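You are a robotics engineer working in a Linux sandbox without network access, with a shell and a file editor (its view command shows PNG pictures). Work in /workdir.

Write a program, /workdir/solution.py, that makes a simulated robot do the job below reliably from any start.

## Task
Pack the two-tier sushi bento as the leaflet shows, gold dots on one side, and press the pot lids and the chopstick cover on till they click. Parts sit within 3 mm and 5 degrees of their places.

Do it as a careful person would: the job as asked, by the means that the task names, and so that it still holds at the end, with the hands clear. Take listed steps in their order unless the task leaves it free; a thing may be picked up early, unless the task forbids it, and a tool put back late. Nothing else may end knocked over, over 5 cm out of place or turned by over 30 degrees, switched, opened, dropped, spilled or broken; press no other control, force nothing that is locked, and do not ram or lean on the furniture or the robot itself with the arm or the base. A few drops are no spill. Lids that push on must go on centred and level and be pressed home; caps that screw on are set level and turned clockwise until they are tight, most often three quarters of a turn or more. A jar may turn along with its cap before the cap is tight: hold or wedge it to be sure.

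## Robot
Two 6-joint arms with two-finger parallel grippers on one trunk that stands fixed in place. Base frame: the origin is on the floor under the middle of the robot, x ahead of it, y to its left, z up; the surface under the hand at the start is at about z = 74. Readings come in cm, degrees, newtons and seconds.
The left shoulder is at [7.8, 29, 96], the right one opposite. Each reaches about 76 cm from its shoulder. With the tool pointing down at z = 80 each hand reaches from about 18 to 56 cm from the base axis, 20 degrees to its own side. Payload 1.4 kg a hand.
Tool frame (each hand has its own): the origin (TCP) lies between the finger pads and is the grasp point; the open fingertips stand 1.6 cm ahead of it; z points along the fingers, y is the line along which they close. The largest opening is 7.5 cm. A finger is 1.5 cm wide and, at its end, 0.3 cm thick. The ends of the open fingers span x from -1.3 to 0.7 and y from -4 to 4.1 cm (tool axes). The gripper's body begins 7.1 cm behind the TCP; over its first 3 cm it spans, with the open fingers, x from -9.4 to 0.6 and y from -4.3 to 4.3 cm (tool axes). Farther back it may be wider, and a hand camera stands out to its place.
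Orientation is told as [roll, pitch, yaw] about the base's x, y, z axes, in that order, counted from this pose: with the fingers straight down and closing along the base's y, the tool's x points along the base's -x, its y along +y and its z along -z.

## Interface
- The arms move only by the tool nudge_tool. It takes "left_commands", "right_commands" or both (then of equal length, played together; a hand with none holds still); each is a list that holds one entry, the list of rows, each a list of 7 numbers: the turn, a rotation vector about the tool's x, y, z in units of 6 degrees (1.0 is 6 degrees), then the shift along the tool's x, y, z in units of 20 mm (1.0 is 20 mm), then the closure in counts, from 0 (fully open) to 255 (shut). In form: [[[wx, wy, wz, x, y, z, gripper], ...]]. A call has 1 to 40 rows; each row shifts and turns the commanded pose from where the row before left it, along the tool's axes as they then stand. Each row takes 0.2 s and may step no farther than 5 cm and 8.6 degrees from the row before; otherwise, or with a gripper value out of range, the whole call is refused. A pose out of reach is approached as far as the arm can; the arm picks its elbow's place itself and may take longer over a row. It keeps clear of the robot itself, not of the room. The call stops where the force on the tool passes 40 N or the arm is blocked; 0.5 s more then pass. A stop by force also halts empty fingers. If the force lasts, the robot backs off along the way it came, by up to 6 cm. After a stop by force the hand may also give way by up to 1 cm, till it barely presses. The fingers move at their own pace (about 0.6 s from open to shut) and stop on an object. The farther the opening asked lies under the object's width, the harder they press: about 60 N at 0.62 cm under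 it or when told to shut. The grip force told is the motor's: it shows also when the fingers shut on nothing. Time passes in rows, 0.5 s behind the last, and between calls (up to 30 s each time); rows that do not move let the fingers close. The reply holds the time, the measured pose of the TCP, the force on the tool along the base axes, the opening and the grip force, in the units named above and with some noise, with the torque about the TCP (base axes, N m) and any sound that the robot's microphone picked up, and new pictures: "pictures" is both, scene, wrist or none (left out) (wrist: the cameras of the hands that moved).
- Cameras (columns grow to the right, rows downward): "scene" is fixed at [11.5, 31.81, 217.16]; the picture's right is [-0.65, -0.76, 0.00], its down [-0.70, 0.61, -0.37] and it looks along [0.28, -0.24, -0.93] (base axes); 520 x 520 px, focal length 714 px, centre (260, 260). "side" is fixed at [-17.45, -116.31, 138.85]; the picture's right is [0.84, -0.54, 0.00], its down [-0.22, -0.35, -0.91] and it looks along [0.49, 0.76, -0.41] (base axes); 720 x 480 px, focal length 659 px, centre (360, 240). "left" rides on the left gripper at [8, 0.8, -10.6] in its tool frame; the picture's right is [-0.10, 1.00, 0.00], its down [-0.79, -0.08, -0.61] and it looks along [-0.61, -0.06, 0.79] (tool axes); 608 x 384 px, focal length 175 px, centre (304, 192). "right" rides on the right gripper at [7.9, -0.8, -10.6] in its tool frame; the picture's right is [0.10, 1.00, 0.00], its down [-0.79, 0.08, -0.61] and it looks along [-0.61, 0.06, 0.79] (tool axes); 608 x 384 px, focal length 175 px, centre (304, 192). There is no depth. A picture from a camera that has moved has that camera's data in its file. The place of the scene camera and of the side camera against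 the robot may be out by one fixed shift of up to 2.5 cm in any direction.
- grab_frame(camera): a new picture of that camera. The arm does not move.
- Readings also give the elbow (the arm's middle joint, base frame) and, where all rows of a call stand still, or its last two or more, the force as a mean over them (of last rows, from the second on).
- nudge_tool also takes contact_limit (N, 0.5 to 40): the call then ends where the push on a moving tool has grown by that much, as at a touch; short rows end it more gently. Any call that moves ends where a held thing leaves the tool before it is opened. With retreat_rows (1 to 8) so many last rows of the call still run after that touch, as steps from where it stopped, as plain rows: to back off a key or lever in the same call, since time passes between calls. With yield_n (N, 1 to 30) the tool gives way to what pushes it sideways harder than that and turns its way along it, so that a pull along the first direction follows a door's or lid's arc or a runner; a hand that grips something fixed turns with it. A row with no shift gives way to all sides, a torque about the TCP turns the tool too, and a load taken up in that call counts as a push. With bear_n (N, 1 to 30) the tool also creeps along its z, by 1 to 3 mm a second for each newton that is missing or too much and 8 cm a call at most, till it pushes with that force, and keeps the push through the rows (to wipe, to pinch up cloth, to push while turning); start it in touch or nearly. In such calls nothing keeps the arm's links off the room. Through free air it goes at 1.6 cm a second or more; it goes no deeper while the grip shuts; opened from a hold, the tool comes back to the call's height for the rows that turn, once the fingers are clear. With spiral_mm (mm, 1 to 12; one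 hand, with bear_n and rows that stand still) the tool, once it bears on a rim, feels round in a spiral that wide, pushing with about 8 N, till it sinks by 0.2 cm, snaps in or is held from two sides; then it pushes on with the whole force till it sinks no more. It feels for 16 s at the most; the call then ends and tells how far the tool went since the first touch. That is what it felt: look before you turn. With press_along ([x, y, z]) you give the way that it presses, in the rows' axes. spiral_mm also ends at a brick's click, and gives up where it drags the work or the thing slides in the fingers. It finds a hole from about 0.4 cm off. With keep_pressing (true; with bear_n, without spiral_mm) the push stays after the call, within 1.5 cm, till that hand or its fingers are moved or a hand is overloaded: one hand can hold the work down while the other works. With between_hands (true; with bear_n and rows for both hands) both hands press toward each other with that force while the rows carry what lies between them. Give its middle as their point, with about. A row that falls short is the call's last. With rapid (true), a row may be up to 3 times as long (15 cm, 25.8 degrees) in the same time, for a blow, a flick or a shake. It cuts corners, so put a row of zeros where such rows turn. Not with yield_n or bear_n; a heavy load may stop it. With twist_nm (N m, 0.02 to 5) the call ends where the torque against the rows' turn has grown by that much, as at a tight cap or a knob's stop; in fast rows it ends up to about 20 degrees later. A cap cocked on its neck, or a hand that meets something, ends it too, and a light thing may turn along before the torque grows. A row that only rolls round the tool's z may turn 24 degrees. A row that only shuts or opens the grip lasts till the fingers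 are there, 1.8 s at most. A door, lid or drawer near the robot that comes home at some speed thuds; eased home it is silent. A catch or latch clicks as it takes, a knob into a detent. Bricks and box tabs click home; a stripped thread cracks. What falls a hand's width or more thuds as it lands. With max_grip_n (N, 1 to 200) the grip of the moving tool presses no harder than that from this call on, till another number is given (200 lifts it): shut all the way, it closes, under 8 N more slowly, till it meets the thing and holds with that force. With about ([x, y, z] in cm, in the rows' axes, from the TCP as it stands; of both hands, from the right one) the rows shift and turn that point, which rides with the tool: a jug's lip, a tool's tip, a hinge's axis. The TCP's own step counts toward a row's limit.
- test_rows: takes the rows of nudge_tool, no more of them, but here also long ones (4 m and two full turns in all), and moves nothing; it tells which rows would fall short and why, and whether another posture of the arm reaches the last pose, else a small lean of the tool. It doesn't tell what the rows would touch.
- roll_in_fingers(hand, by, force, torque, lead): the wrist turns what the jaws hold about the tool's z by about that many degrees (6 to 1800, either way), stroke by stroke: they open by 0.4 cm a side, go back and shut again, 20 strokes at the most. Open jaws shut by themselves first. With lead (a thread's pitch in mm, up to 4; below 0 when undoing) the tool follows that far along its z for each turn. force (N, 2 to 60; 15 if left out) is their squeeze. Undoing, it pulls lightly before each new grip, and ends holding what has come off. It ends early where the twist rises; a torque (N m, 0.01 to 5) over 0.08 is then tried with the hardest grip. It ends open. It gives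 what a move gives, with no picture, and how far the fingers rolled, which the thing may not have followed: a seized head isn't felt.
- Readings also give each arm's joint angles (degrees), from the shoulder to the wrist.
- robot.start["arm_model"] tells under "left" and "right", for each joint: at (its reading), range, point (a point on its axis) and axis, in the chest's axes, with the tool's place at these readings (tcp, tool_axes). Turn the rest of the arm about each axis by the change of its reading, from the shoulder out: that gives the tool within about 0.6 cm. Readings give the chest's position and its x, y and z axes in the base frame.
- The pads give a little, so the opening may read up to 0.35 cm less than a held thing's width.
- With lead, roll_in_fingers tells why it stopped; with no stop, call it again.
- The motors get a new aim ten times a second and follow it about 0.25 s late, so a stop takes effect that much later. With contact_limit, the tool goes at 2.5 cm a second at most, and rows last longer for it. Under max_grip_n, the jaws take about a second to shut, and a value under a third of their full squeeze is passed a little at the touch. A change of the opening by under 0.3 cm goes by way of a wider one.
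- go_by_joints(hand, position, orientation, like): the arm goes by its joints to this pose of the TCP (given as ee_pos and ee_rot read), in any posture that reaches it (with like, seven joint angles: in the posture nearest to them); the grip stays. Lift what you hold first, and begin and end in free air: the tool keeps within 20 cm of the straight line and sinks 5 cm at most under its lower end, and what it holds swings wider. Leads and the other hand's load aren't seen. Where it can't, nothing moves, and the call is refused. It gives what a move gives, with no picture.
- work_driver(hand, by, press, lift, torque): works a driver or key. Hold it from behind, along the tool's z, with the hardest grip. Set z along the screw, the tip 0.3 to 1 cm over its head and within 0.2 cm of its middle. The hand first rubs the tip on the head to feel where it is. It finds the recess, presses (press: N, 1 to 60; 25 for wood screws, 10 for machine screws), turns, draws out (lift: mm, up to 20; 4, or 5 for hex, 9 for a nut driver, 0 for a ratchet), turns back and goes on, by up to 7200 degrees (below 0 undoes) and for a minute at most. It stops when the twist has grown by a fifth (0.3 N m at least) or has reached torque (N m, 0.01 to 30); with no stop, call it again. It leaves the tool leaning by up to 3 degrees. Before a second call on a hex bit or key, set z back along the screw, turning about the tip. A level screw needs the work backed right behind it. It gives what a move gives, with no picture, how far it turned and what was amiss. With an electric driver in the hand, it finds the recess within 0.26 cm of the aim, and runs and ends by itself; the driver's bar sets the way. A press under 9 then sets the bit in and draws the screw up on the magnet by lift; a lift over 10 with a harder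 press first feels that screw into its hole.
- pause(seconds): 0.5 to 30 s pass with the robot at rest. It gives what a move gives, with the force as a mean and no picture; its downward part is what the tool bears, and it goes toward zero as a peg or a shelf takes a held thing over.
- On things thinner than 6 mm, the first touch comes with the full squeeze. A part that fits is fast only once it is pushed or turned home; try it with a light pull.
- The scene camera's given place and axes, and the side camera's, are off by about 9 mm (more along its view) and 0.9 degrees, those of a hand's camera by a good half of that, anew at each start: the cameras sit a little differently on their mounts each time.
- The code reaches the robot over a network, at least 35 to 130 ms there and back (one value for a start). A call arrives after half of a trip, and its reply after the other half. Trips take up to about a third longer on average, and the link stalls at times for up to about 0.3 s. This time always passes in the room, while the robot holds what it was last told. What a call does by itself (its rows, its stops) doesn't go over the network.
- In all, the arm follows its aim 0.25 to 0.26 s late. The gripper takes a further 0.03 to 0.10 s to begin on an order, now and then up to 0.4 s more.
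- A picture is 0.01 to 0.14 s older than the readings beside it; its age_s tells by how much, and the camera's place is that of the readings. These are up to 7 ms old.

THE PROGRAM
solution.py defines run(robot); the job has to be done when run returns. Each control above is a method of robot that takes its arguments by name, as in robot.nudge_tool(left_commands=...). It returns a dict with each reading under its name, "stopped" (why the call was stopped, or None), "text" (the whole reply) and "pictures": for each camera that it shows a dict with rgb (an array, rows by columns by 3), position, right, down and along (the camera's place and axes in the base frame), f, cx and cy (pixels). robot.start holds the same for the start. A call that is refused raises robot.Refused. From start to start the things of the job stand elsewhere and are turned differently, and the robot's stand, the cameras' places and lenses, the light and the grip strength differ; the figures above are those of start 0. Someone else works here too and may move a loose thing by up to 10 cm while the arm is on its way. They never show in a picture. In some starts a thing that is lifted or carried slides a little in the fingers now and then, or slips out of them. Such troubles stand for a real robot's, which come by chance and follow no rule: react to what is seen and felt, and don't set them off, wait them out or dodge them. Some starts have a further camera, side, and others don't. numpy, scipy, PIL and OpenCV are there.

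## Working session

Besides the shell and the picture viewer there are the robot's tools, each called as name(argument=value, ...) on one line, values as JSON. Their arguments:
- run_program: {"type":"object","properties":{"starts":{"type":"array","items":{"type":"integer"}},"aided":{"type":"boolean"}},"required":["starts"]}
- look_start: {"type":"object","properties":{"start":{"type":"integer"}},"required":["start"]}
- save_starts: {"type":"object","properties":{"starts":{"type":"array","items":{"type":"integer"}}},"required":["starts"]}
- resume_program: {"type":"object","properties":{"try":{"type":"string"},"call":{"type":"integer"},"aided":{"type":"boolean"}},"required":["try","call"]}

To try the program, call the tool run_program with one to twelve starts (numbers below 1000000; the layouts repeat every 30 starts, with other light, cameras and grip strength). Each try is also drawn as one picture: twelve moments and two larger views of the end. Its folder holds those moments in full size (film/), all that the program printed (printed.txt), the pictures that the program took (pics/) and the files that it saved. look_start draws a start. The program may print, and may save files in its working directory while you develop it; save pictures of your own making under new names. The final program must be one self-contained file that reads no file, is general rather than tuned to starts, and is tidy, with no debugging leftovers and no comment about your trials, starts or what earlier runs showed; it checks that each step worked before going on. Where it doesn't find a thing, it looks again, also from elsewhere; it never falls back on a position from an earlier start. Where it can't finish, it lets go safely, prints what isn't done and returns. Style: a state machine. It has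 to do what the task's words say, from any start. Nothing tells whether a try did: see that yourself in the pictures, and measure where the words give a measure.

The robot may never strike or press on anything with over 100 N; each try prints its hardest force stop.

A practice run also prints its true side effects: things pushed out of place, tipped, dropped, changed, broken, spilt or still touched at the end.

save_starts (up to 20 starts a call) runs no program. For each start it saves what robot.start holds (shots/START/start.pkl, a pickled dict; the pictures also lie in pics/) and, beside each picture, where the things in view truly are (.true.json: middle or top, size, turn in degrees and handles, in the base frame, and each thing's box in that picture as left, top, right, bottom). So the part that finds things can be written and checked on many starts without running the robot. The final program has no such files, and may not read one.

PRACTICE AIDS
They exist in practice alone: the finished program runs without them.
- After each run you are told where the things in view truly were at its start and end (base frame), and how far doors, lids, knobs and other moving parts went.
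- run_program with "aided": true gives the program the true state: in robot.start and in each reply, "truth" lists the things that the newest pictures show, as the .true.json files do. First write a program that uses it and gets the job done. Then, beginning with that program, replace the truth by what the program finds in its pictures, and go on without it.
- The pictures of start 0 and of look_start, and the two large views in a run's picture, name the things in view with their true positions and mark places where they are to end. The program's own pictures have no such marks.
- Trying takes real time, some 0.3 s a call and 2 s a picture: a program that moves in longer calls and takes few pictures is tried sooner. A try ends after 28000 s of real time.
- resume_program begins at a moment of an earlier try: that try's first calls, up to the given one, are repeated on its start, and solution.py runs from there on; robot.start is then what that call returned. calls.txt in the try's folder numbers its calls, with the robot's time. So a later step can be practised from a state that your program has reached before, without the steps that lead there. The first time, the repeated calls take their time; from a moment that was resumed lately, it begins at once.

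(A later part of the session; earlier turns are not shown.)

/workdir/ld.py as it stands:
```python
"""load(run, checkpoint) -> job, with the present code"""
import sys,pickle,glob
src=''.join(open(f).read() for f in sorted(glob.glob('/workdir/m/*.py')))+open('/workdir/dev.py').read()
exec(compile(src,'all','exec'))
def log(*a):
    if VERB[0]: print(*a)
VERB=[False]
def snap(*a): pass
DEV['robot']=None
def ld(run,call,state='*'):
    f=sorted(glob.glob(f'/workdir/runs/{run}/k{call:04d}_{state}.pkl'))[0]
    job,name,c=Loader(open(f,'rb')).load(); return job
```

```bash
cd /workdir && cat m/c_vision.py
```

```text
# -------------------------------------------------------------------------------------- colours

# For each colour, in a picture balanced to white paper and to the table's brightness: the mean and
# the spread of log brightness, of log red over green and of log green over blue, and how common it is.
COLOURS = {
    'table': (4.65, 0.22, 0.23, 0.35, 0.05, 0.06, 30),
    'sheen': (4.88, 0.12, 0.10, 0.13, 0.04, 0.05, 3),
    'black': (3.60, 0.02, -0.01, 0.45, 0.05, 0.05, 5),
    'glare': (4.50, 0.0, -0.01, 0.35, 0.035, 0.035, 1),
    'red': (4.70, 0.98, 0.12, 0.35, 0.20, 0.09, 4),
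    'chilli': (4.80, 1.10, 0.32, 0.30, 0.10, 0.05, 1.5),
    'pink': (5.00, 0.52, 0.03, 0.25, 0.16, 0.05, 0.5),
    'green': (4.35, -0.27, 0.78, 0.35, 0.09, 0.17, 1),
    'nori': (3.78, -0.01, 0.18, 0.30, 0.08, 0.09, 0.5),
    'rice': (5.18, 0.10, 0.23, 0.16, 0.045, 0.06, 1),
    'cream': (5.25, 0.02, 0.11, 0.20, 0.04, 0.04, 1),
    'white': (5.22, 0.0, 0.0, 0.24, 0.025, 0.025, 5),
    'gold': (4.85, 0.27, 0.92, 0.35, 0.09, 0.22, 0.5),
    'bamboo': (5.15, 0.19, 0.33, 0.20, 0.045, 0.07, 1),
    'carrot': (5.28, 0.50, 0.70, 0.17, 0.12, 0.20, 0.3),
    'avocado': (5.13, -0.21, 0.72, 0.16, 0.08, 0.22, 0.3),
    'cabbage': (5.15, 0.95, -0.66, 0.18, 0.30, 0.24, 0.3),
}
TABLE_LEVEL, SHADES = 85.0, 64


def tones(rgb):
    logs = np.log(rgb + 10.0)
    return np.stack([logs.max(-1), logs[..., 0] - logs[..., 1], logs[..., 1] - logs[..., 2]], -1)


def colour_tables():
    """For each cell of a grid over the square roots of r, g and b: how likely each colour is, and how
    well the cell fits each colour if that may lie in shade."""
    levels = ((np.arange(SHADES) + 0.5) * 18 / SHADES) ** 2
    grid = tones(np.stack(np.meshgrid(levels, levels, levels, indexing='ij'), -1).reshape(-1, 3))
    odds, fits = {}, {}
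    for name, (*mean, light, red, blue, share) in COLOURS.items():
        sigma = np.array([light, red, blue])
        odds[name] = share / sigma.prod() * (1 + (((grid - mean) / sigma) ** 2).sum(1) / 8) ** -5.5
        shade = np.clip(grid[:, :1] - mean[0], -1.1, 0)
        shaded = tones(np.maximum(np.exp(mean[0] - np.array([0, mean[1], mean[1] + mean[2]])
                                         - max(0, -mean[1], -mean[1] - mean[2])) - 10, 0) * np.exp(1.1 * shade))
        fits[name] = np.exp(-(((grid - shaded) / (sigma + [0, 0.03, 0.03])) ** 2).sum(1) / 6).astype(np.float32)
    total = sum(odds.values()) + 0.5
    return {name: (value / total).astype(np.float32) for name, value in odds.items()}, fits


COLOUR_ODDS, COLOUR_FITS = colour_tables()


def colour_gain(pictures):
    """The gains that make a camera show white things grey and the table at its usual brightness."""
    pixels = np.vstack([cv2.blur(picture['rgb'], (3, 3))[::3, ::3].reshape(-1, 3) for picture in pictures])
    pixels = pixels[pixels.max(1) < 245].astype(np.float32)
    cast, bins = np.log((pixels[:, :2] + 1) / (pixels[:, 1:] + 1)), np.arange(-0.12, 0.2, 0.005)
    counts = np.histogram2d(*cast.T, bins, weights=pixels[:, 1] ** 4)[0]
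    red, blue = bins[list(np.unravel_index(cv2.GaussianBlur(counts, (0, 0), 2).argmax(), counts.shape))] + 0.0025
    gain = np.exp([-red, 0, blue])
    table = np.abs(tones(pixels * gain)[:, 1:] - COLOURS['table'][1:3]).max(1) < 0.06
    return (gain * TABLE_LEVEL / np.median(pixels[table & (pixels[:, 1] > 30), 1])).astype(np.float32)


def balanced(rgb, gain):
    """The picture with these gains; a channel that is overexposed is at least as bright as the others."""
    result = rgb.astype(np.float32) * gain
    return np.where(rgb > 248, result.max(2, keepdims=True), result)


def sample(image, pixels, outside=0.0):
    pixels = np.clip(pixels, -1000, 5000).astype(np.float32)
    return cv2.remap(image, pixels[..., 0], pixels[..., 1], cv2.INTER_LINEAR, borderValue=outside)


class View:
    """A picture. pose is where its camera was; clear is 1 where the gripper is not in the way."""

    def __init__(self, picture, gain, pose):
        self.rgb = cv2.GaussianBlur(balanced(picture['rgb'], gain), (0, 0), 0.5)
        self.focal = picture['f']
        self.centre = np.array([picture['cx'], picture['cy']]) - 0.5
        self.pose = pose
        self.clear = np.zeros(self.rgb.shape[:2], np.float32)
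        self.clear[2:-2, 2:-2] = 1
        shade = np.minimum(np.sqrt(self.rgb) * (SHADES / 18), SHADES - 1).astype(np.int32)
        self.cell = (shade[..., 0] * SHADES + shade[..., 1]) * SHADES + shade[..., 2]
        self.maps = {}

    def shows(self, colours):
        """How likely each pixel is to have one of the colours."""
        if colours not in self.maps:
            self.maps[colours] = sum(COLOUR_ODDS[name][self.cell] for name in colours)
            if colours == WOOD:
                self.maps[colours] *= self.stands_out()
        return self.maps[colours]

    def may_show(self, colours):
        """Like shows, but also for the colours in shade."""
        if ('shaded', colours) not in self.maps:
            fits = [0.6 * COLOUR_FITS[name][self.cell] for name in colours if name in COLOUR_FITS]
            self.maps['shaded', colours] = np.max(fits + [self.shows(colours)], 0)
        return self.maps['shaded', colours]

    def yellowness(self):
        return np.log(np.clip(self.rgb @ np.float32([0.5, 1, -0.5]), 0, None) + 10)

    def stands_out(self):
        """How much yellower and lighter than its surroundings a narrow thing is at each pixel."""
        window = np.ones((27, 27) if self.focal < 400 else (11, 11), np.uint8)
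        return np.clip(cv2.morphologyEx(self.yellowness(), cv2.MORPH_TOPHAT, window) * 5 - 0.5, 0, 1)

    def pixels(self, points):
        """The pixels of points given in the camera's frame."""
        return points[..., :2] / np.maximum(points[..., 2:], 1e-3) * self.focal + self.centre

    def project(self, points):
        return self.pixels(place(inverse(self.pose), points))

    def without(self, parts):
        """The view with these parts hidden."""
        view = copy.copy(self)
        view.clear = self.clear.copy()
        for part in parts:
            view.hide(place(part.world(), part.kind.body.corners), 0)
        return view

    def hide(self, points, grow):
        """Marks the hull of these points as hidden, as far as it lies before the camera."""
        points = place(inverse(self.pose), points)
        if points[:, 2].max() > 2:
            self.cover(np.c_[points[:, :2], np.maximum(points[:, 2], 1)], grow)

    def cover(self, points, grow):
        """Marks the hull of these points, given in the camera's frame, as hidden."""
        hull = cv2.convexHull(np.clip(self.pixels(points), -3000, 3000).round().astype(np.int32))
        cv2.fillConvexPoly(self.clear, hull, 0)
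        cv2.polylines(self.clear, [hull], True, 0, 2 * grow + 1)


# ------------------------------------------------------------------------------ fitting outlines

Fit = namedtuple('Fit', 'step information seen share')
EDGE_NOISE = 0.6


def outline_points(view, outline, relative):
    """Points along a silhouette, a few pixels apart, and for each the way along it, outside on its right."""
    eye = inverse(relative)[:3, 3]
    edges = outline.solid.silhouette(eye)
    height = edges[:, :, 2].mean(1)
    sight = eye - outline.solid.centre
    faces = outline.facing is None or sight @ outline.facing > 0.2 * norm(sight)
    edges = edges[(height >= outline.low) & (height <= outline.high) & faces]
    start, along = edges[:, 0], edges[:, 1] - edges[:, 0]
    across = np.cross(start - eye, along)
    spans = norm(across) / (norm(start - eye) * norm(start + along - eye)) * view.focal
    marks = np.r_[0, np.cumsum(spans)]
    at = np.arange(1.0, marks[-1], max(2.5, marks[-1] / 160))
    k = np.searchsorted(marks, at) - 1
    side = np.sign(((start - outline.solid.centre) * across).sum(1))
    return start[k] + along[k] * ((at - marks[k]) / spans[k])[:, None], along[k] * side[k, None]


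def find_edges(view, colours, pixels, normals, reach):
    """Along each normal, how far off the colours end, and how sure that is. With no colours, any edge will do."""
    offsets = np.arange(-reach - 2.5, reach + 2.6, 0.5)
    lines = pixels[:, None] + normals[:, None] * offsets[:, None]
    rgb = sample(view.rgb, lines)
    change = rgb[:, 7:-3] - rgb[:, 3:-7]
    if colours in (BLACK, RED):
        change -= 0.75 * change.mean(2, keepdims=True)
    slope, offsets = norm(change), offsets[5:-5]
    peak = slope >= cv2.dilate(slope, np.ones((1, 3), np.uint8))
    sure = peak * slope / (slope + 10)
    if colours:
        inside, outside = (cv2.blur(sample(image, lines), (3, 1)) for image in (view.may_show(colours), view.shows(colours)))
        sure *= np.clip(1.5 * inside[:, 1:-9], 0, 1) * (1 - 0.8 * outside[:, 9:-1])
    sure *= cv2.erode(sample(view.clear, lines), np.ones((1, 7), np.uint8))[:, 5:-5] > 0.99
    best = (sure * np.exp(-0.5 * (offsets / reach) ** 2)).argmax(1)
    rows = np.arange(len(best))
    weight = np.clip(slope - 0.6 * slope[rows, best, None], 0, None) + 1e-6
    weight *= np.abs(offsets - offsets[best, None]) <= 1.5
    return (weight * offsets).sum(1) / weight.sum(1), np.clip(3 * sure[rows, best] - 0.3, 0, 1)


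def pixel_jacobian(view, relative, points, normals):
    """How far each point moves along its normal for a step of the part in its own axes."""
    seen = place(relative, points)
    gradient = np.c_[normals, -(normals * seen[:, :2]).sum(1) / seen[:, 2]] * view.focal / seen[:, 2:]
    gradient = gradient @ relative[:3, :3]
    return np.c_[gradient, np.cross(points, gradient)]


def fit_outlines(view, contours, relative, prior, start, reaches):
    """Moves a part, from relative @ pose_of(start) in the camera's frame, till its outlines lie on the
    picture's edges. contours(pose) gives each visible outline with its points and directions;
    prior is the covariance of the step. The edges of one outline may share a small bias."""
    step, stiffness = start, np.linalg.inv(prior)
    for reach in reaches:
        pose, found = relative @ pose_of(step), []
        for outline, points, along in contours(pose):
            pixels = view.pixels(place(pose, points))
            keep = (place(pose, points)[:, 2] > 2) & (sample(view.clear, pixels[None])[0] > 0.99)
            if keep.sum() < 3:
                continue
            points, pixels = points[keep], pixels[keep]
            normals = np.cross(place(pose, points), along[keep] @ pose[:3, :3].T)[:, :2]
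            normals /= norm(normals)[:, None]
            offset, sure = find_edges(view, outline.colours, pixels, normals, reach)
            angle = np.arctan2(normals[:, 1], normals[:, 0])[:, None]
            bias = np.c_[np.cos(angle * [0, 1, 2]), np.sin(angle * [1, 2])] * outline.bias
            found.append((points, normals, pixels + normals * offset[:, None], sure, bias))
        if not found:
            return Fit(step, np.zeros((6, 6)), 0, 0.0)
        for scale in (reach / 2, reach / 3, reach / 4):
            pose = relative @ pose_of(step)
            information, pull, hits = np.zeros((6, 6)), np.zeros(6), []
            for points, normals, targets, sure, bias in found:
                miss = ((targets - view.pixels(place(pose, points))) * normals).sum(1)
                weight = sure / (1 + (miss / max(scale, 0.7)) ** 2) ** 2 / EDGE_NOISE ** 2
                columns = np.c_[pixel_jacobian(view, pose, points, normals), miss]
                shared = (bias.T * weight) @ columns
                sums = (columns.T * weight) @ columns - shared.T @ np.linalg.solve(
                    (bias.T * weight) @ bias + np.eye(5), shared)
                information += sums[:6, :6]
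                pull += sums[:6, 6]
                hits.append(sure * (np.abs(miss) < 1 + bias[0, 0]))
            step = step_of(pose_of(step) @ pose_of(np.linalg.solve(information + stiffness, pull - stiffness @ step)))
    hits = np.concatenate(hits)
    return Fit(step, information, len(hits), hits.mean())


# ------------------------------------------------------------------------------ searching the table

Hit = namedtuple('Hit', 'score x y yaw')


def ground_map(views, colours, heights, xs, ys):
    """For a grid over the table, how much each cell shows the colours at all these heights, and
    whether it was seen; the views count the more the finer they are."""
    total, weights = 0.0, 1e-9
    for view in views:
        member, weight = 1.0, 1.0
        for z in heights:
            origin = place(inverse(view.pose), np.array([[0, 0, z]]))[0].astype(np.float32)
            axes = view.pose[:3, :3].astype(np.float32)
            points = origin + xs[None, :, None] * axes[0] + ys[:, None, None] * axes[1]
            pixels = view.pixels(points)
            member = np.minimum(member, sample(view.shows(colours), pixels))
            weight = np.minimum(weight, sample(view.clear, pixels))
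        weight = weight * view.focal ** 2 * (view.pose[2, 3] - z) / norm(points) ** 3
        total, weights = total + member * weight, weights + weight
    seen = np.minimum(weights / 8, 1)
    return (total / weights * seen).astype(np.float32), seen.astype(np.float32)


def stencil(patch, yaw, cell, half):
    """A patch, turned, as a filter on the grid."""
    mask = np.zeros((2 * half + 1, 2 * half + 1), np.uint8).repeat(4, 0).repeat(4, 1)
    for polygon, value in ((patch.area, 255), (patch.hole, 0)):
        if polygon is not None:
            corners = (polygon @ turn('z', yaw)[:2, :2].T / cell + half) * 4 + 1.5
            cv2.fillPoly(mask, [(corners * 16).round().astype(np.int32)], value, shift=4)
    mask = cv2.resize(mask.astype(np.float32), None, fx=0.25, fy=0.25, interpolation=cv2.INTER_AREA)
    return mask / mask.sum()


def search(views, kind, floor, low, high, yaws=None, count=1):
    """The best places for a part that stands at this height with its middle between low and high."""
    size = max(norm(patch.area).max() for patch in kind.patches)
    cell = 0.45 if size > 10 else 0.22
    half = math.ceil(size / cell) + 1
    xs, ys = (np.arange(a - half * cell, b + (half + 1) * cell, cell, np.float32) for a, b in zip(low, high))
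    maps = [ground_map(views, patch.colours, [floor + z for z in patch.heights], xs, ys) for patch in kind.patches]
    if yaws is None:
        yaws = np.arange(0, kind.period or 1, 50 / size)
    best, best_yaw = 0.0, 0.0
    for yaw in yaws:
        score = 1.0
        for patch, (member, seen) in zip(kind.patches, maps):
            mask = stencil(patch, yaw, cell, half)
            member, seen = (cv2.matchTemplate(image, mask, cv2.TM_CCORR) for image in (member, seen))
            score = score * (member if patch.wanted else seen - member) / np.maximum(seen, 0.6)
        best, best_yaw = np.maximum(score, best), np.where(score > best, yaw, best_yaw)
    hits = []
    for _ in range(count):
        row, column = np.unravel_index(best.argmax(), best.shape)
        hits.append(Hit(float(best[row, column]), float(xs[column + half]), float(ys[row + half]), best_yaw[row, column]))
        taken = rounded(kind.plan, 1.0) @ turn('z', hits[-1].yaw)[:2, :2].T / cell + (column, row)
        cv2.fillPoly(best, [taken.round().astype(np.int32)], 0)
    return hits
```

```bash
cd /workdir && for k in 16 29 21 25 11 0 9 17 6 12 18; do echo "== $k"; grep -E "found rice ball|match rice ball" runs/029_start$k/log.txt | grep -v " 0 0.00 chi 0" | sed -e 's/  */ /g' | cut -c1-110 | head -7; done
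```

```text
== 16
 24 found rice ball [ 0.7 41.3 2.68 175.36]
 276 match rice ball 6 0.19 chi 0 blur 29.2 [ 0.03 0. -0. 0.07 0.06 0.1 ]
 385 match rice ball 59 0.53 chi 4 blur 9.0 [-0.69 -0.7 -0.02 -3.79 -0.59 13.97]
 388 match rice ball 62 0.48 chi 4 blur 9.4 [-0.58 -0.67 0.08 -2.01 -1.08 14.8 ]
 396 match rice ball 63 0.39 chi 10 blur 10.3 [ -0.32 -0.85 -0.19 -18.19 -1.05 15.79]
 407 match rice ball 61 0.54 chi 2 blur 9.9 [-0.28 -0.78 0.21 -3.3 -1.6 7.01]
 465 match rice ball 6 0.53 chi 1 blur 8.4 [ 0.18 -0.22 0. -4.6 -3.91 -0.27]
== 29
 24 found rice ball [ 0.66 50.76 -3.7 17.54]
 225 match rice ball 11 0.76 chi 0 blur 8.1 [-0.05 -0.09 0.1 -1.76 1.57 -0.28]
 232 match rice ball 5 0.90 chi 0 blur 8.8 [ 0.06 0.31 0. 1.01 -0.2 -0.15]
 237 match rice ball 15 0.79 chi 1 blur 8.3 [ 0.35 -0.13 0.04 -3.45 1.54 -3.76]
 404 match rice ball 24 0.99 chi 8 blur 4.6 [ 0.27 0. 0.21 4.08 -1.01 -2.74]
 409 match rice ball 17 0.94 chi 1 blur 2.0 [ 0.03 -0.02 0.04 0.21 0.02 0.3 ]
 416 match rice ball 13 0.92 chi 0 blur 2.1 [-0.02 -0.03 -0.01 -0.26 -0.08 -0.31]
== 21
 24 found rice ball [ 0.35 34.92 -3.48 245.5 ]
 396 match rice ball 6 0.18 chi 1 blur 8.5 [ 0.02 -0.18 0. -7.1 -1.54 0.01]
 403 match rice ball 6 0.26 chi 0 blur 8.5 [ 0.01 0.27 -0.01 -3.1 -0.44 -0.36]
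 502 match rice ball 77 0.61 chi 2 blur 9.5 [ -0. -0.55 0.07 -10.08 0.61 -5.53]
 504 match rice ball 91 0.63 chi 4 blur 11.1 [ 0.44 -0.28 0.5 0.99 3.1 -7.58]
 509 match rice ball 94 0.62 chi 4 blur 11.5 [ 0.49 -0.19 0.49 1.69 3.17 -8.02]
 515 match rice ball 106 0.61 chi 3 blur 13.4 [ 0.49 -0.38 0.2 -3.3 4.67 -9.42]
== 25
 46 found rice ball [ 0.62 88.16 -0.4 70.14]
1561 match rice ball 18 0.53 chi 4 blur 4.8 [ 1.27 0.42 0.24 -9.61 -4.55 -2.76]
1571 match rice ball 28 0.63 chi 13 blur 3.6 [-0.37 -1.13 1.2 -2.77 3.52 -1.09]
1575 match rice ball 25 0.21 chi 5 blur 2.4 [-0.3 -0.71 0.61 -1.27 1.17 -0.02]
1575 match rice ball 25 0.34 chi 5 blur 3.1 [-0.23 -0.71 0.68 -1.11 5.21 3.1 ]
1575 match rice ball 24 0.35 chi 2 blur 6.6 [-0.41 -1.46 0.25 -2.31 7.62 7.56]
1575 match rice ball 24 0.34 chi 1 blur 16.5 [-0.55 -1.74 0.09 -2.99 3.85 13.24]
== 11
 24 found rice ball [ 0.74 73.64 -28.78 210.43]
1581 found rice ball [ 0.72 74.74 -28.34 227.97]
1585 match rice ball 60 0.32 chi 8 blur 9.9 [-0.38 1.34 -0.36 6.05 -9.53 14.86]
1585 match rice ball 77 0.21 chi 25 blur 10.7 [ 3. -3.59 0.95 11.69 -7.1 -1.72]
1585 match rice ball 90 0.34 chi 17 blur 16.9 [ 3.31 -4.55 0.08 2.27 6.67 -38.32]
1585 match rice ball 61 0.34 chi 1 blur 37.6 [ 0.01 0.94 -0.03 -0.5 1.28 31.13]
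1587 match rice ball 58 0.37 chi 10 blur 9.5 [ 1.42 0.26 0.47 -5.49 -5.57 17.87]
== 0
 24 found rice ball [ 0.73 46.36 9.5 105.22]
 153 match rice ball 51 0.93 chi 2 blur 8.1 [-0.3 0.78 0.26 6.9 -2.48 3.35]
 155 match rice ball 51 0.92 chi 0 blur 1.1 [-0. 0.01 0.01 0.05 -0.06 -0.01]
 167 match rice ball 52 0.87 chi 1 blur 1.0 [ 0.01 -0.07 -0.04 0.01 -0.24 -0.13]
 183 match rice ball 44 0.95 chi 1 blur 1.8 [-0.08 0.11 -0.17 0.13 0.11 -0.01]
 188 match rice ball 42 0.95 chi 2 blur 1.1 [ 0.02 0.03 -0.09 0.03 -0.22 -0.05]
 194 match rice ball 42 0.72 chi 1 blur 1.0 [ 0.02 -0.02 -0.05 0.07 -0.09 -0.02]
== 9
 24 found rice ball [ 0.28 31.4 -5.68 298.11]
 354 match rice ball 11 1.00 chi 1 blur 8.8 [ 0.15 0.42 -0. 6.8 2.31 0.38]
 356 match rice ball 36 0.96 chi 1 blur 10.0 [ 0.16 0.38 -0.22 5.51 -1.91 -0.48]
 359 match rice ball 36 0.91 chi 1 blur 1.5 [ 0.04 0.03 -0. 0.41 -0.18 -0.41]
 366 match rice ball 15 1.00 chi 1 blur 1.3 [-0.03 0.02 -0.08 0.27 -0.05 -0.22]
 372 match rice ball 24 0.91 chi 0 blur 1.2 [ 0.03 0.04 -0. 0.09 -0.15 -0.14]
 442 match rice ball 67 0.85 chi 2 blur 2.1 [ 0.23 -0.14 0.1 -0.5 -0.08 0.12]
== 17
 24 found rice ball [ 0.46 40.42 -14.26 122.75]
 161 match rice ball 58 0.78 chi 0 blur 8.4 [-0.02 0.27 0.02 1.1 -1.17 -4.8 ]
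 163 match rice ball 58 0.79 chi 0 blur 0.8 [-0.01 -0. 0.01 0.11 0.05 0.11]
 174 match rice ball 38 0.76 chi 1 blur 1.0 [ 0.04 -0.02 0.02 -0.23 -0.02 -0.07]
 185 match rice ball 60 0.71 chi 3 blur 1.8 [ 0.05 0.22 0.09 0.02 0.21 -0.16]
 187 match rice ball 78 0.65 chi 3 blur 2.2 [-0.05 0.2 0.07 -0.19 0.2 -0.3 ]
 192 match rice ball 78 0.70 chi 3 blur 2.2 [-0.05 0.16 0.04 -0.33 0.03 -0.6 ]
== 6
 46 found rice ball [ 0.64 48.56 33.7 210.43]
 771 match rice ball 64 0.91 chi 1 blur 8.6 [-0.35 0.17 -0.17 -2.53 3.23 -0.54]
 775 match rice ball 62 0.90 chi 8 blur 1.6 [ 0.11 -0.02 -0.28 1.97 -0.46 0.51]
 778 match rice ball 64 0.89 chi 1 blur 1.0 [ 0.07 -0.02 0.02 0.19 -0.23 0.21]
 784 match rice ball 68 0.93 chi 3 blur 1.0 [ 0.11 -0.05 -0.04 0.11 -0.59 0.38]
 792 match rice ball 64 0.92 chi 0 blur 2.0 [-0.04 -0.05 0.07 -0.03 0.04 0.15]
1322 match rice ball 62 1.00 chi 2 blur 2.3 [ 0.08 -0.21 0.08 -0.15 -0.06 -0.22]
== 12
1490 found rice ball [ 0.64 19.52 4.22 298.11]
1492 match rice ball 41 0.91 chi 2 blur 5.5 [-0.7 -0.28 -0.05 -3.88 0.65 9.58]
1496 match rice ball 49 0.96 chi 1 blur 2.3 [ 0.07 -0.02 0.03 -2.5 0.38 -0.92]
1516 match rice ball 83 0.83 chi 1 blur 3.0 [-0.01 -0.07 0.13 -1.36 0.1 -1. ]
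1523 match rice ball 99 0.80 chi 2 blur 2.6 [-0.18 0.04 -0.1 -0.54 0.3 -0.44]
1529 match rice ball 67 0.97 chi 1 blur 2.4 [ 0.05 -0.01 0.01 1.22 -0.03 0.96]
1547 match rice ball 80 0.90 chi 1 blur 5.5 [ 0.08 -0.25 -0.02 -6.14 -1.23 0.56]
== 18
 24 found rice ball [ 0.71 41.74 8.4 52.61]
 53 match rice ball 96 0.76 chi 2 blur 14.2 [-0.29 -0.07 0.41 -2.51 -0.86 -1.95]
 63 match rice ball 112 0.71 chi 1 blur 1.4 [ 0.01 -0.01 -0.03 0.2 0.2 0.1 ]
 74 match rice ball 142 0.67 chi 16 blur 1.7 [-0.03 0.04 -0.24 0.17 0.32 0.33]
 86 match rice ball 108 0.71 chi 1 blur 1.5 [-0. -0.04 -0.01 0.17 0.39 0.16]
 143 match rice ball 87 0.73 chi 5 blur 1.4 [-0.01 0.18 0.01 -0.09 -0.24 -0.47]
 153 match rice ball 109 0.71 chi 3 blur 1.4 [-0.05 0.09 0.05 0.14 -0.18 -0.38]
```

```bash
cd /workdir && cat m/d_world.py
```

```text
# ------------------------------------------------------------------------------ the world model

def frame(node):
    return node.world() if node else np.eye(4)


class Node:
    """Something with an uncertain pose in the frame of its parent."""

    def __init__(self, model, parent, pose, sigma):
        self.model, self.parent, self.pose = model, parent, pose
        self.span = model.add(self, sigma)

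    def world(self):
        return frame(self.parent) @ self.pose

    def jacobian(self):
        """The step, in the world's axes, that each unknown of the model gives this node."""
        result = self.parent.jacobian() if self.parent else np.zeros((6, len(self.model.covariance)))
        result[:, self.span] += self.own_jacobian()
        return result

    def own_jacobian(self):
        return adjoint(self.world())

    def correct(self, change):
        self.pose = self.pose @ pose_of(change)

    def put(self, parent, pose, sigma):
        """Forgets what was known, and takes this pose in the world, fixed to this parent."""
        self.parent = parent
        self.pose = inverse(frame(parent)) @ pose
        self.model.forget(self.span, sigma)


class Part(Node):
    def __init__(self, model, kind, pose, sigma):
        super().__init__(model, None, pose, sigma)
        self.kind, self.facing = kind, 0.0
        model.parts.append(self)

    def __str__(self):
        return self.kind.name

    def base(self):
        """The lowest part of the stack that it belongs to."""
        return self.parent.base() if isinstance(self.parent, Part) else self

    def family(self):
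        """The part with all that rides on it."""
        return [self] + [each for part in self.model.parts if part.parent is self for each in part.family()]

    def spin(self, degrees):
        """Turns its own axes about their z."""
        self.pose = self.pose @ turn('z', degrees)
        change, covariance = adjoint(turn('z', -degrees)), self.model.covariance
        covariance[self.span] = change @ covariance[self.span]
        covariance[:, self.span] = covariance[:, self.span] @ change.T


class Tool(Node):
    """A hand's true pose. Its joints are off by a fixed amount, by sag and by their play, yet the
    fingertips are read nearly right in the middle of the arm's range."""

    OFFSET = [0.1, 1, 1, 3.5, 3, 5]
    SAG = [0.4, 0.4, 0.4, 0.4]
    PLAY = [0.3, 0.15, 0.15, 0.2, 0.2, 0.3]

    def __init__(self, model, foot):
        stand = Node(model, None, shift(*foot, SHOULDER_HEIGHT), spread(1.5, 0.7, 0.8, 1.2))
        super().__init__(model, stand, np.eye(4), self.OFFSET + self.SAG + self.PLAY)
        self.foot, self.errors = foot, np.zeros(self.span.stop - self.span.start)
        self.reading = self.angles = self.twists = None
        self.read(shift(foot[0] + 35, foot[1], TABLE + 6) @ DOWN)
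        model.absorb(self, None, Fit(np.zeros(6), np.diag([10.0] * 3 + [0.0] * 3), 0, 0))

    def mixing(self, q):
        """How the errors add up at the joints."""
        forearm, hand = np.sin(np.cumsum(q[1:4])[1:] * DEG)
        levers = [np.sin(q[1] * DEG) + forearm - 1.4, 2 * (forearm - 0.9), 2 * hand, 2 * np.sin(q[4] * DEG)]
        return np.c_[np.eye(6), np.eye(6)[:, 1:5] * levers, np.eye(6)]

    def read(self, pose):
        """Takes a new reading; the joints that have moved lie anywhere in their play again."""
        angles = backward(self.foot, pose)
        travel = np.full(6, 99.0) if self.angles is None else np.abs(angles - self.angles)
        kept = np.exp(-travel / 1.0 - travel.max() / 10)
        self.errors[-6:] *= kept
        self.model.fade(slice(self.span.stop - 6, self.span.stop), kept, self.PLAY)
        self.reading, self.angles = pose, angles
        self.correct(0.0)

    def correct(self, change):
        self.errors += change
        true, twists = forward((0, 0), self.angles + self.mixing(self.angles) @ self.errors)
        lower = shift(z=-SHOULDER_HEIGHT)
        self.pose = lower @ true @ inverse(forward(self.foot, self.angles)[0]) @ self.reading
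        self.twists = adjoint(lower) @ twists @ self.mixing(self.angles) * DEG

    def own_jacobian(self):
        return adjoint(self.parent.world()) @ self.twists

    def angles_for(self, poses):
        """About what the joints read with the tool truly at these poses."""
        return backward((0, 0), shift(z=SHOULDER_HEIGHT) @ inverse(self.parent.world()) @ poses) - self.errors[:6]

    def reading_for(self, pose):
        angles = self.angles_for(pose)
        return forward(self.foot, angles - self.mixing(angles)[:, 6:] @ self.errors[6:])[0]

    def pose_at(self, angles):
        true = forward((0, 0), angles + self.mixing(angles) @ self.errors)[0]
        return self.parent.world() @ shift(z=-SHOULDER_HEIGHT) @ true


class Model:
    """All nodes with their joint covariance: a Kalman filter over poses."""

    def __init__(self):
        self.nodes, self.parts = [], []
        self.covariance = np.zeros((0, 0))

    def add(self, node, sigma):
        span = slice(len(self.covariance), len(self.covariance) + len(sigma))
        self.covariance = np.pad(self.covariance, (0, len(sigma)))
        self.nodes.append(node)
        self.forget(span, sigma)
        return span

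    def fade(self, span, kept, sigma):
        self.covariance[span] *= kept[:, None]
        self.covariance[:, span] *= kept
        self.covariance[span, span] += np.diag((1 - kept ** 2) * np.square(sigma))

    def forget(self, span, sigma):
        self.fade(span, np.zeros(len(sigma)), sigma)

    def hand_over(self, node, parent):
        """Fixes a node to another parent, keeping what is known of its pose."""
        pose, jacobian, _ = self.relation(node, parent)
        self.covariance[node.span] = jacobian @ self.covariance
        self.covariance[:, node.span] = self.covariance @ jacobian.T
        node.parent, node.pose = parent, pose

    def loosen(self, node, sigma):
        self.covariance[node.span, node.span] += np.diag(np.square(sigma))

    def relation(self, node, other):
        """The node's pose in the other's frame, its jacobian in the node's axes and its covariance."""
        pose = node.world()
        jacobian = adjoint(inverse(pose)) @ (node.jacobian() - (other.jacobian() if other else 0))
        return inverse(frame(other)) @ pose, jacobian, jacobian @ self.covariance @ jacobian.T + 1e-9 * np.eye(6)

    def absorb(self, node, other, fit):
        """Corrects all nodes by a fit of this node in the other's frame."""
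        relative, jacobian, prior = self.relation(node, other)
        gain = self.covariance @ jacobian.T @ np.linalg.inv(prior)
        target = relative @ pose_of(fit.step)
        for _ in range(2):
            change = gain @ step_of(inverse(node.world()) @ frame(other) @ target)
            for each in self.nodes:
                if change[each.span].any():
                    each.correct(change[each.span])
        self.covariance -= gain @ (prior - np.linalg.inv(np.linalg.inv(prior) + fit.information)) @ gain.T
        self.covariance = (self.covariance + self.covariance.T) / 2

    def visible(self, part, eye, points, poses=None):
        """Which points of a part's outline can be told from the eye: no part is in front of them,
        and no large one of the same colours behind. poses holds parts that are taken to lie elsewhere."""
        free = np.ones(len(points), bool)
        middle, rays = points.mean(0), (points - eye) / norm(points - eye)[:, None]
        size, sight = norm(points - middle).max(), (middle - eye) / norm(middle - eye)
        for other in self.parts:
            pose = poses[other] if poses and other in poses else other.world()
            if other is part or norm(np.cross(pose[:3, 3] - eye, sight)) > size + other.kind.radius + other.kind.height:
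                continue
            alike = (part.kind.large and other.kind.large and other.parent is None and other.family() == [other]
                     and other.kind.patches[0].colours == part.kind.patches[0].colours)
            local = place(inverse(pose), np.vstack([eye, points + rays * (30 if alike else -0.4)]))
            for block in other.kind.blocks:
                free &= ~block.hides(local[0], local[1:], 0.12)
        return free

    def fit(self, view, camera, part, members, start, reaches):
        """Fits the outlines of some parts that move as one with this part."""
        relative, _, prior = self.relation(part, camera)
        view.pose = camera.world()
        inner = {each: inverse(part.world()) @ each.world() for each in members + part.family()}

        def contours(pose):
            poses = {each: view.pose @ pose @ inner[each] for each in inner}
            for member in members:
                for outline in member.kind.outlines:
                    points, along = outline_points(view, outline, pose @ inner[member])
                    if len(points) > 2:
                        free = self.visible(member, view.pose[:3, 3], place(poses[member], points), poses)
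                        if free.any():
                            yield outline, place(inner[member], points[free]), along[free] @ inner[member][:3, :3].T

        return fit_outlines(view, contours, relative, prior, start, reaches)

    def lay_flat(self, part, host, seat):
        """Takes it as known that a part rests level at the height of this seat."""
        step = step_of(inverse(part.world()) @ nearest_turn(0, frame(host) @ seat, part.world()))
        information = np.diag([0, 0, 0.03 ** -2, (0.5 * DEG) ** -2, (0.5 * DEG) ** -2, 0])
        prior = self.relation(part, host)[2]
        step = np.linalg.solve(np.linalg.inv(prior) + information, information @ step)
        self.absorb(part, host, Fit(step, information, 0, 0))


# ------------------------------------------------------------------------------------ the hands

def finger_edges(width):
    """Points on the edges of both fingers in the tool's frame, and the way along them."""
    points, along = [], []
    for side in (-1, 1):
        for line, sense in ((FINGER_BACK, -side), (FINGER_FACE, side)):
            line = (line + [0, width / 2, 0]) * [1, side, 1]
            for a, b in zip(line, line[1:]):
                count = max(3, int(norm(b - a) / 0.15))
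                points += [a + (b - a) * (k + 0.5) / count for k in range(count)]
                along += [(b - a) * sense] * count
    return np.array(points), np.array(along)


def hide_gripper(view, tool, width):
    """Marks the gripper in a hand camera's view; tool is the tool's pose in the camera's frame."""
    mirror = -np.sign(inverse(tool)[1, 3])
    for side in (-1, 1):
        finger = np.vstack([FINGER_BACK, FINGER_FACE, [[0.6, 2.6, -7], [-7, 0.4, -5.5], [-7, 2.6, -7]]])
        for piece in ([0, 1, 3, 4, 5], [1, 2, 5, 6, 7, 8, 9]):
            view.cover(place(tool, (finger[piece] + [0, width / 2, 0]) * [1, side, 1]), 2)
    view.cover(place(tool, np.array([[0.7, mirror * (y - width / 2), z] for y in (-2.6, 3.6) for z in (-5.6, -8)])), 2)
    view.cover(place(tool, np.array([[0.7, y, z] for y in (-4.6, 4.6) for z in (-6.9, -13)])), 2)


def fit_fingers(model, pictures, gain, camera, width):
    """Finds a hand camera's mount from the fingers, which stay sharp in the mean of its pictures."""
    view = View(dict(pictures[0], rgb=np.mean([picture['rgb'] for picture in pictures], 0)), gain, camera.world())
    light = np.log(cv2.GaussianBlur(view.rgb.mean(2), (0, 0), 1.2) + 15)
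    view.maps['finger',] = np.clip((cv2.dilate(light, np.ones((9, 9), np.uint8)) - light) * 5, 0, 1)
    relative, _, prior = model.relation(camera.parent, camera)
    points, along = finger_edges(width)
    seen = place(relative, points[::3])
    normals = np.cross(seen, along[::3] @ relative[:3, :3].T)[:, :2]
    normals *= 3 / norm(normals)[:, None]
    shifts = np.mgrid[-1.2:1.21:0.12, -1.2:1.21:0.12, -2.2:2.21:0.2].reshape(3, -1).T
    pixels = view.pixels(seen + shifts[:, None])
    contrast = np.clip(sample(light, pixels + normals) - sample(light, pixels - normals), -0.3, 0.3).mean(1)
    start = np.r_[shifts[contrast.argmax()] @ relative[:3, :3], 0, 0, 0]
    fit = fit_outlines(view, lambda pose: [(Outline(None, ('finger',)), points, along)], relative, prior, start, (4, 3, 2, 2))
    if fit.share > 0.5:
        model.absorb(camera.parent, camera, fit)
    return fit.share > 0.5
```

```bash
cd /workdir && grep -h "real time" runs/029_*/log.txt; cat q9.py; cat dev.py | head -120; ls runs/029_start16 | head -8; ls runs/029_start16/pics | head -20; du -sh runs; df -h /workdir | tail -1
```

```text
1897 real time 2873.181746006012 cpu 247.853698747
1920 real time 2715.082202911377 cpu 189.212885769
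1819 real time 2744.1722712516785 cpu 169.876807432
1474 real time 2051.313248157501 cpu 136.191659059
1973 real time 2792.7489824295044 cpu 190.582272923
1574 real time 2183.8105692863464 cpu 158.278912755
2059 real time 3106.2618641853333 cpu 177.464749811
1618 real time 2411.156128168106 cpu 198.896619366
 507 real time 869.0510659217834 cpu 63.851293459
1827 real time 2758.978959798813 cpu 178.223996173
1655 real time 2440.384918689728 cpu 177.093661245
1911 real time 2814.2229356765747 cpu 230.16487449
from ld import *
import lib
def scene(j,run,call):
    import json
    from PIL import Image
    L=pickle.load(open(f'/workdir/runs/{run}/replies.pkl','rb')); F=sorted(glob.glob(f'/workdir/runs/{run}/pics/*_scene.png'),key=lambda f:int(os.path.basename(f).split('_')[0])); k=0
    for n,a,o in L:
        if 'scene' in o['pictures']:
            if o['call']<=call: pic=dict(o['pictures']['scene'],rgb=np.array(Image.open(F[k]))[...,:3])
            k+=1
    j.space.scene=View(pic,j.space.overhead_gain,j.space.overhead.world()); j.space.look_from_above=lambda:None
if __name__=='__main__':
  for run,call,kind in (('026_start13',48,CHILLI_POT),('026_start13',73,MAKI['cabbage']),('026_start1',83,MAKI['carrot']),('026_start18',78,ROLL)):
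    j=ld(run,call); scene(j,run,call); sp=j.space; far=lambda p:min(math.dist(p.world()[:2,3],a.foot) for a in sp.arms); p=max(j.parts(kind),key=far); a=sp.nearest_arm(p.world()[:3,3])
    print(run,p,p.world()[:3,3],far(p),'stand',a.tool.parent.world()[:3,3],a.tool.errors[:6])
    for x in (2.2,1.8,1.3,1,.7):
        t=sp.drag_pose(a,p,(upright(*p.world()[:3,3],a.bearing(p.world()[:3,3]))@shift(x,0,p.kind.height+.3))[:3,3]); print('  ',x,t is not None and a.tool.angles_for(t))
    try:
        t0=time.time(); T=sp.drag_plan(a,p); print('   plan',len(T),((T[0]@shift(z=1.6))-p.world())[:3,3],(T[-1]-T[0])[:3,3],time.time()-t0)
    except Trouble as e: print(e)


# ---- development only
import pickle, time, os
np.set_printoptions(suppress=True, linewidth=220, precision=2)
DEV = dict(n=0, calls=0, file=None, replies=[], t0=time.time(), snap=True, truth={})
def log(*a):
    if DEV['file'] is None: DEV['file'] = open('log.txt', 'w')
    print('%4d' % DEV['calls'], *a, file=DEV['file'], flush=True)
TNAME = {'black tier': 'black bento tier', 'red tier': 'red bento tier', 'divider': 'bento divider', 'lid': 'bento lid', 'chilli pot': 'chilli sauce pot', 'peanut pot': 'peanut sauce pot'}
def true_pose(p):
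    c = [t for t in DEV['truth'] if t['name'] == TNAME.get(p.kind.name, p.kind.name)]
    if not c: return None
    m = place(p.world(), np.array([[0, 0, p.kind.height / 2]]))[0]
    t = min(c, key=lambda t: norm(np.array(t['centre']) - m))
    return t, m
def compare(space, wanted):
    if not DEV['truth']: return
    e = []
    for p in wanted:
        r = true_pose(p)
        if r: e.append((p, r[1] - r[0]['centre'], wrap(yaw_of(p.world()) - r[0]['yaw'], p.kind.period or 1e-6), lean_of(p.world()), r[0]['tilt']))
    for p, d, y, l, t in e: log('    TRUTH', p, d, 'yaw %.1f lean %.1f/%d' % (y, l, t), *(['rel', d - e[1][1]] if len(e) > 1 and p is e[0][0] else []))
def snap(space, view, camera, wanted, results):
    DEV['n'] += 1
    log('  snap', DEV['n'], [str(p) for p in wanted], results)
    compare(space, wanted)
    if not DEV['snap']: return
    s = 2; model = space.model; view.pose = camera.world()
    im = cv2.resize((255 * (np.clip(view.rgb, 0, 255) / 255) ** .8).astype(np.uint8), None, fx=s, fy=s, interpolation=cv2.INTER_CUBIC)
    for p in model.parts:
        rel = inverse(view.pose) @ p.world()
        if view.focal < 400 and norm(rel[:3, 3]) > 45: continue
        for o in p.kind.outlines or [Outline(p.kind.blocks[0], ())]:
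            P, A = outline_points(view, o, rel)
            if len(P) < 3: continue
            P = P[model.visible(p, view.pose[:3, 3], place(p.world(), P))]; X = place(rel, P)
            for u in np.clip((view.pixels(X[X[:, 2] > 2]) + .5) * s - .5, -9999, 9999): cv2.circle(im, (int(u[0] * 16), int(u[1] * 16)), 8, (0, 255, 255), -1, cv2.LINE_AA, 4)
    cv2.putText(im, '%d c%d %s %s' % (DEV['n'], DEV['calls'], [str(p) for p in wanted], results), (4, 24), 0, .8, (255, 255, 0), 2)
    cv2.imwrite('s%03d.jpg' % DEV['n'], im[..., ::-1], [cv2.IMWRITE_JPEG_QUALITY, 82])
class Recorder:
    def __init__(s, robot): s.robot = robot; s.Refused = robot.Refused; s.start = robot.start; s.keep('start', {}, robot.start)
    def keep(s, name, args, o):
        o['call'] = DEV['calls']
        for p in (o.get('pictures') or {}).values(): p['call'] = DEV['calls']
        DEV['replies'].append((name, args, dict(o, pictures={c: dict(p, rgb=None) for c, p in (o.get('pictures') or {}).items()})))
        if o.get('truth'): DEV['truth'] = o['truth']['things'] if isinstance(o['truth'], dict) else o['truth']
        extra = [l for l in o['text'].split('\n') if l.split(':')[0] not in o and 'joints allow' not in l and 'pics/' not in l and 'picture' not in l[:30]] if name != 'start' else []
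        odd = {k: v for k, v in o.items() if k not in s.start and k not in ('truth', 'taken', 'call', 'stops so far') and 'mean force' not in k and 'joints allow' not in k}
        if extra or o['stopped'] or odd: log('REPLY', o['stopped'], extra, odd)
    def __getattr__(s, name):
        def call(**args):
            DEV['calls'] += 1; o = getattr(s.robot, name)(**args); s.keep(name, args, o); return o
        return call
import sys, types, traceback, io
ALL_KINDS = {k.name: k for k in [BLACK_TIER, RED_TIER, LID, COVER, DIVIDER, CHOPSTICK, LEAFLET, ROLL, BALL, CHILLI_POT, PEANUT_POT, POT_LID, *MAKI.values()]}
class Keeper(pickle.Pickler):
    def persistent_id(s, o):
        if isinstance(o, Kind): return 'K' + o.name
        if isinstance(o, Recorder): return 'R'
        if isinstance(o, type) and globals().get(o.__name__) is o and o.__module__ == Part.__module__: return 'C' + o.__name__
class Loader(pickle.Unpickler):
    def persistent_load(s, i): return ALL_KINDS[i[1:]] if i[0] == 'K' else DEV['robot'] if i == 'R' else globals()[i[1:]]
View.__getstate__ = lambda s: dict(s.__dict__, maps={})
Workspace.__getstate__ = lambda s: dict(s.__dict__, recent=[], scene=None)
Arm.__getstate__ = lambda s: dict(s.__dict__, reply=dict(s.reply, pictures=None))
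def checkpoint(job, state):
    log('STATE', state.name, len(job.placed), job.part, 'real %.0f' % (time.time() - DEV['t0']))
    if state.name != 'SURVEY':
        with open('k%04d_%s.pkl' % (DEV['calls'], state.name), 'wb') as f: Keeper(f).dump((job, state.name, DEV['calls']))
    return hook(job, state) if 'hook' in globals() else state
DEV['events'] = []; DEV['parts'] = []
def coded(o):
    if isinstance(o, Part): return ('P', [n for n in o.model.nodes if isinstance(n, Part)].index(o))
    if isinstance(o, Arm): return ('A', o.side)
    if isinstance(o, Kind): return ('K', o.name)
    if isinstance(o, (Hit, Grasp)): return (type(o).__name__, tuple(o))
    if isinstance(o, dict): return ('pic' if 'rgb' in o else 'reply', o['call'])
    if isinstance(o, (list, tuple)): return ('L', [coded(x) for x in o])
    return ('V', o)
def recorded(name):
    f = getattr(Workspace, name)
    def g(s, *a):
        if name != 'drop' or sys._getframe(1).f_code.co_name != 'let_go': DEV['events'].append((DEV['calls'], name, [coded(x) for x in a]))
        return f(s, *a)
    setattr(Workspace, name, g)
for name in ('observe', 'learn', 'add', 'register', 'lose', 'take_hold', 'let_go', 'drop'): recorded(name)
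_run = run
def run(robot):
    DEV['robot'] = rec = Recorder(robot)
    try:
        if 'RESUME' in globals():
            job, name, DEV['calls'] = Loader(open(RESUME, 'rb')).load()
            job.space.scene = View(dict(rgb=np.zeros((520, 520, 3)), f=700, cx=260, cy=260), 1, np.eye(4))
            job.run(State[name])
        else: _run(rec)
    except Exception:
        log(traceback.format_exc()); print('CRASH', traceback.format_exc()[-200:])
    finally:
        log('real time', time.time() - DEV['t0'], 'cpu', time.process_time())
        if DEV['snap'] is True: pickle.dump(DEV['replies'], open('replies.pkl', 'wb')); pickle.dump(DEV['events'], open('events.pkl', 'wb'))
calls.txt
events.pkl
film
film.png
k0046_CHOOSE.pkl
k0046_LOCATE.pkl
k0049_APPROACH.pkl
k0049_PLAN.pkl
000_left.json
000_left.png
000_right.json
000_right.png
000_scene.json
000_scene.png
000_side.json
000_side.png
005_scene.json
005_scene.png
006_scene.json
006_scene.png
011_right.json
011_right.png
013_right.json
013_right.png
016_right.json
016_right.png
018_right.json
018_right.png
11G	runs
/dev/vda        252G   13G   69G  16% /
```

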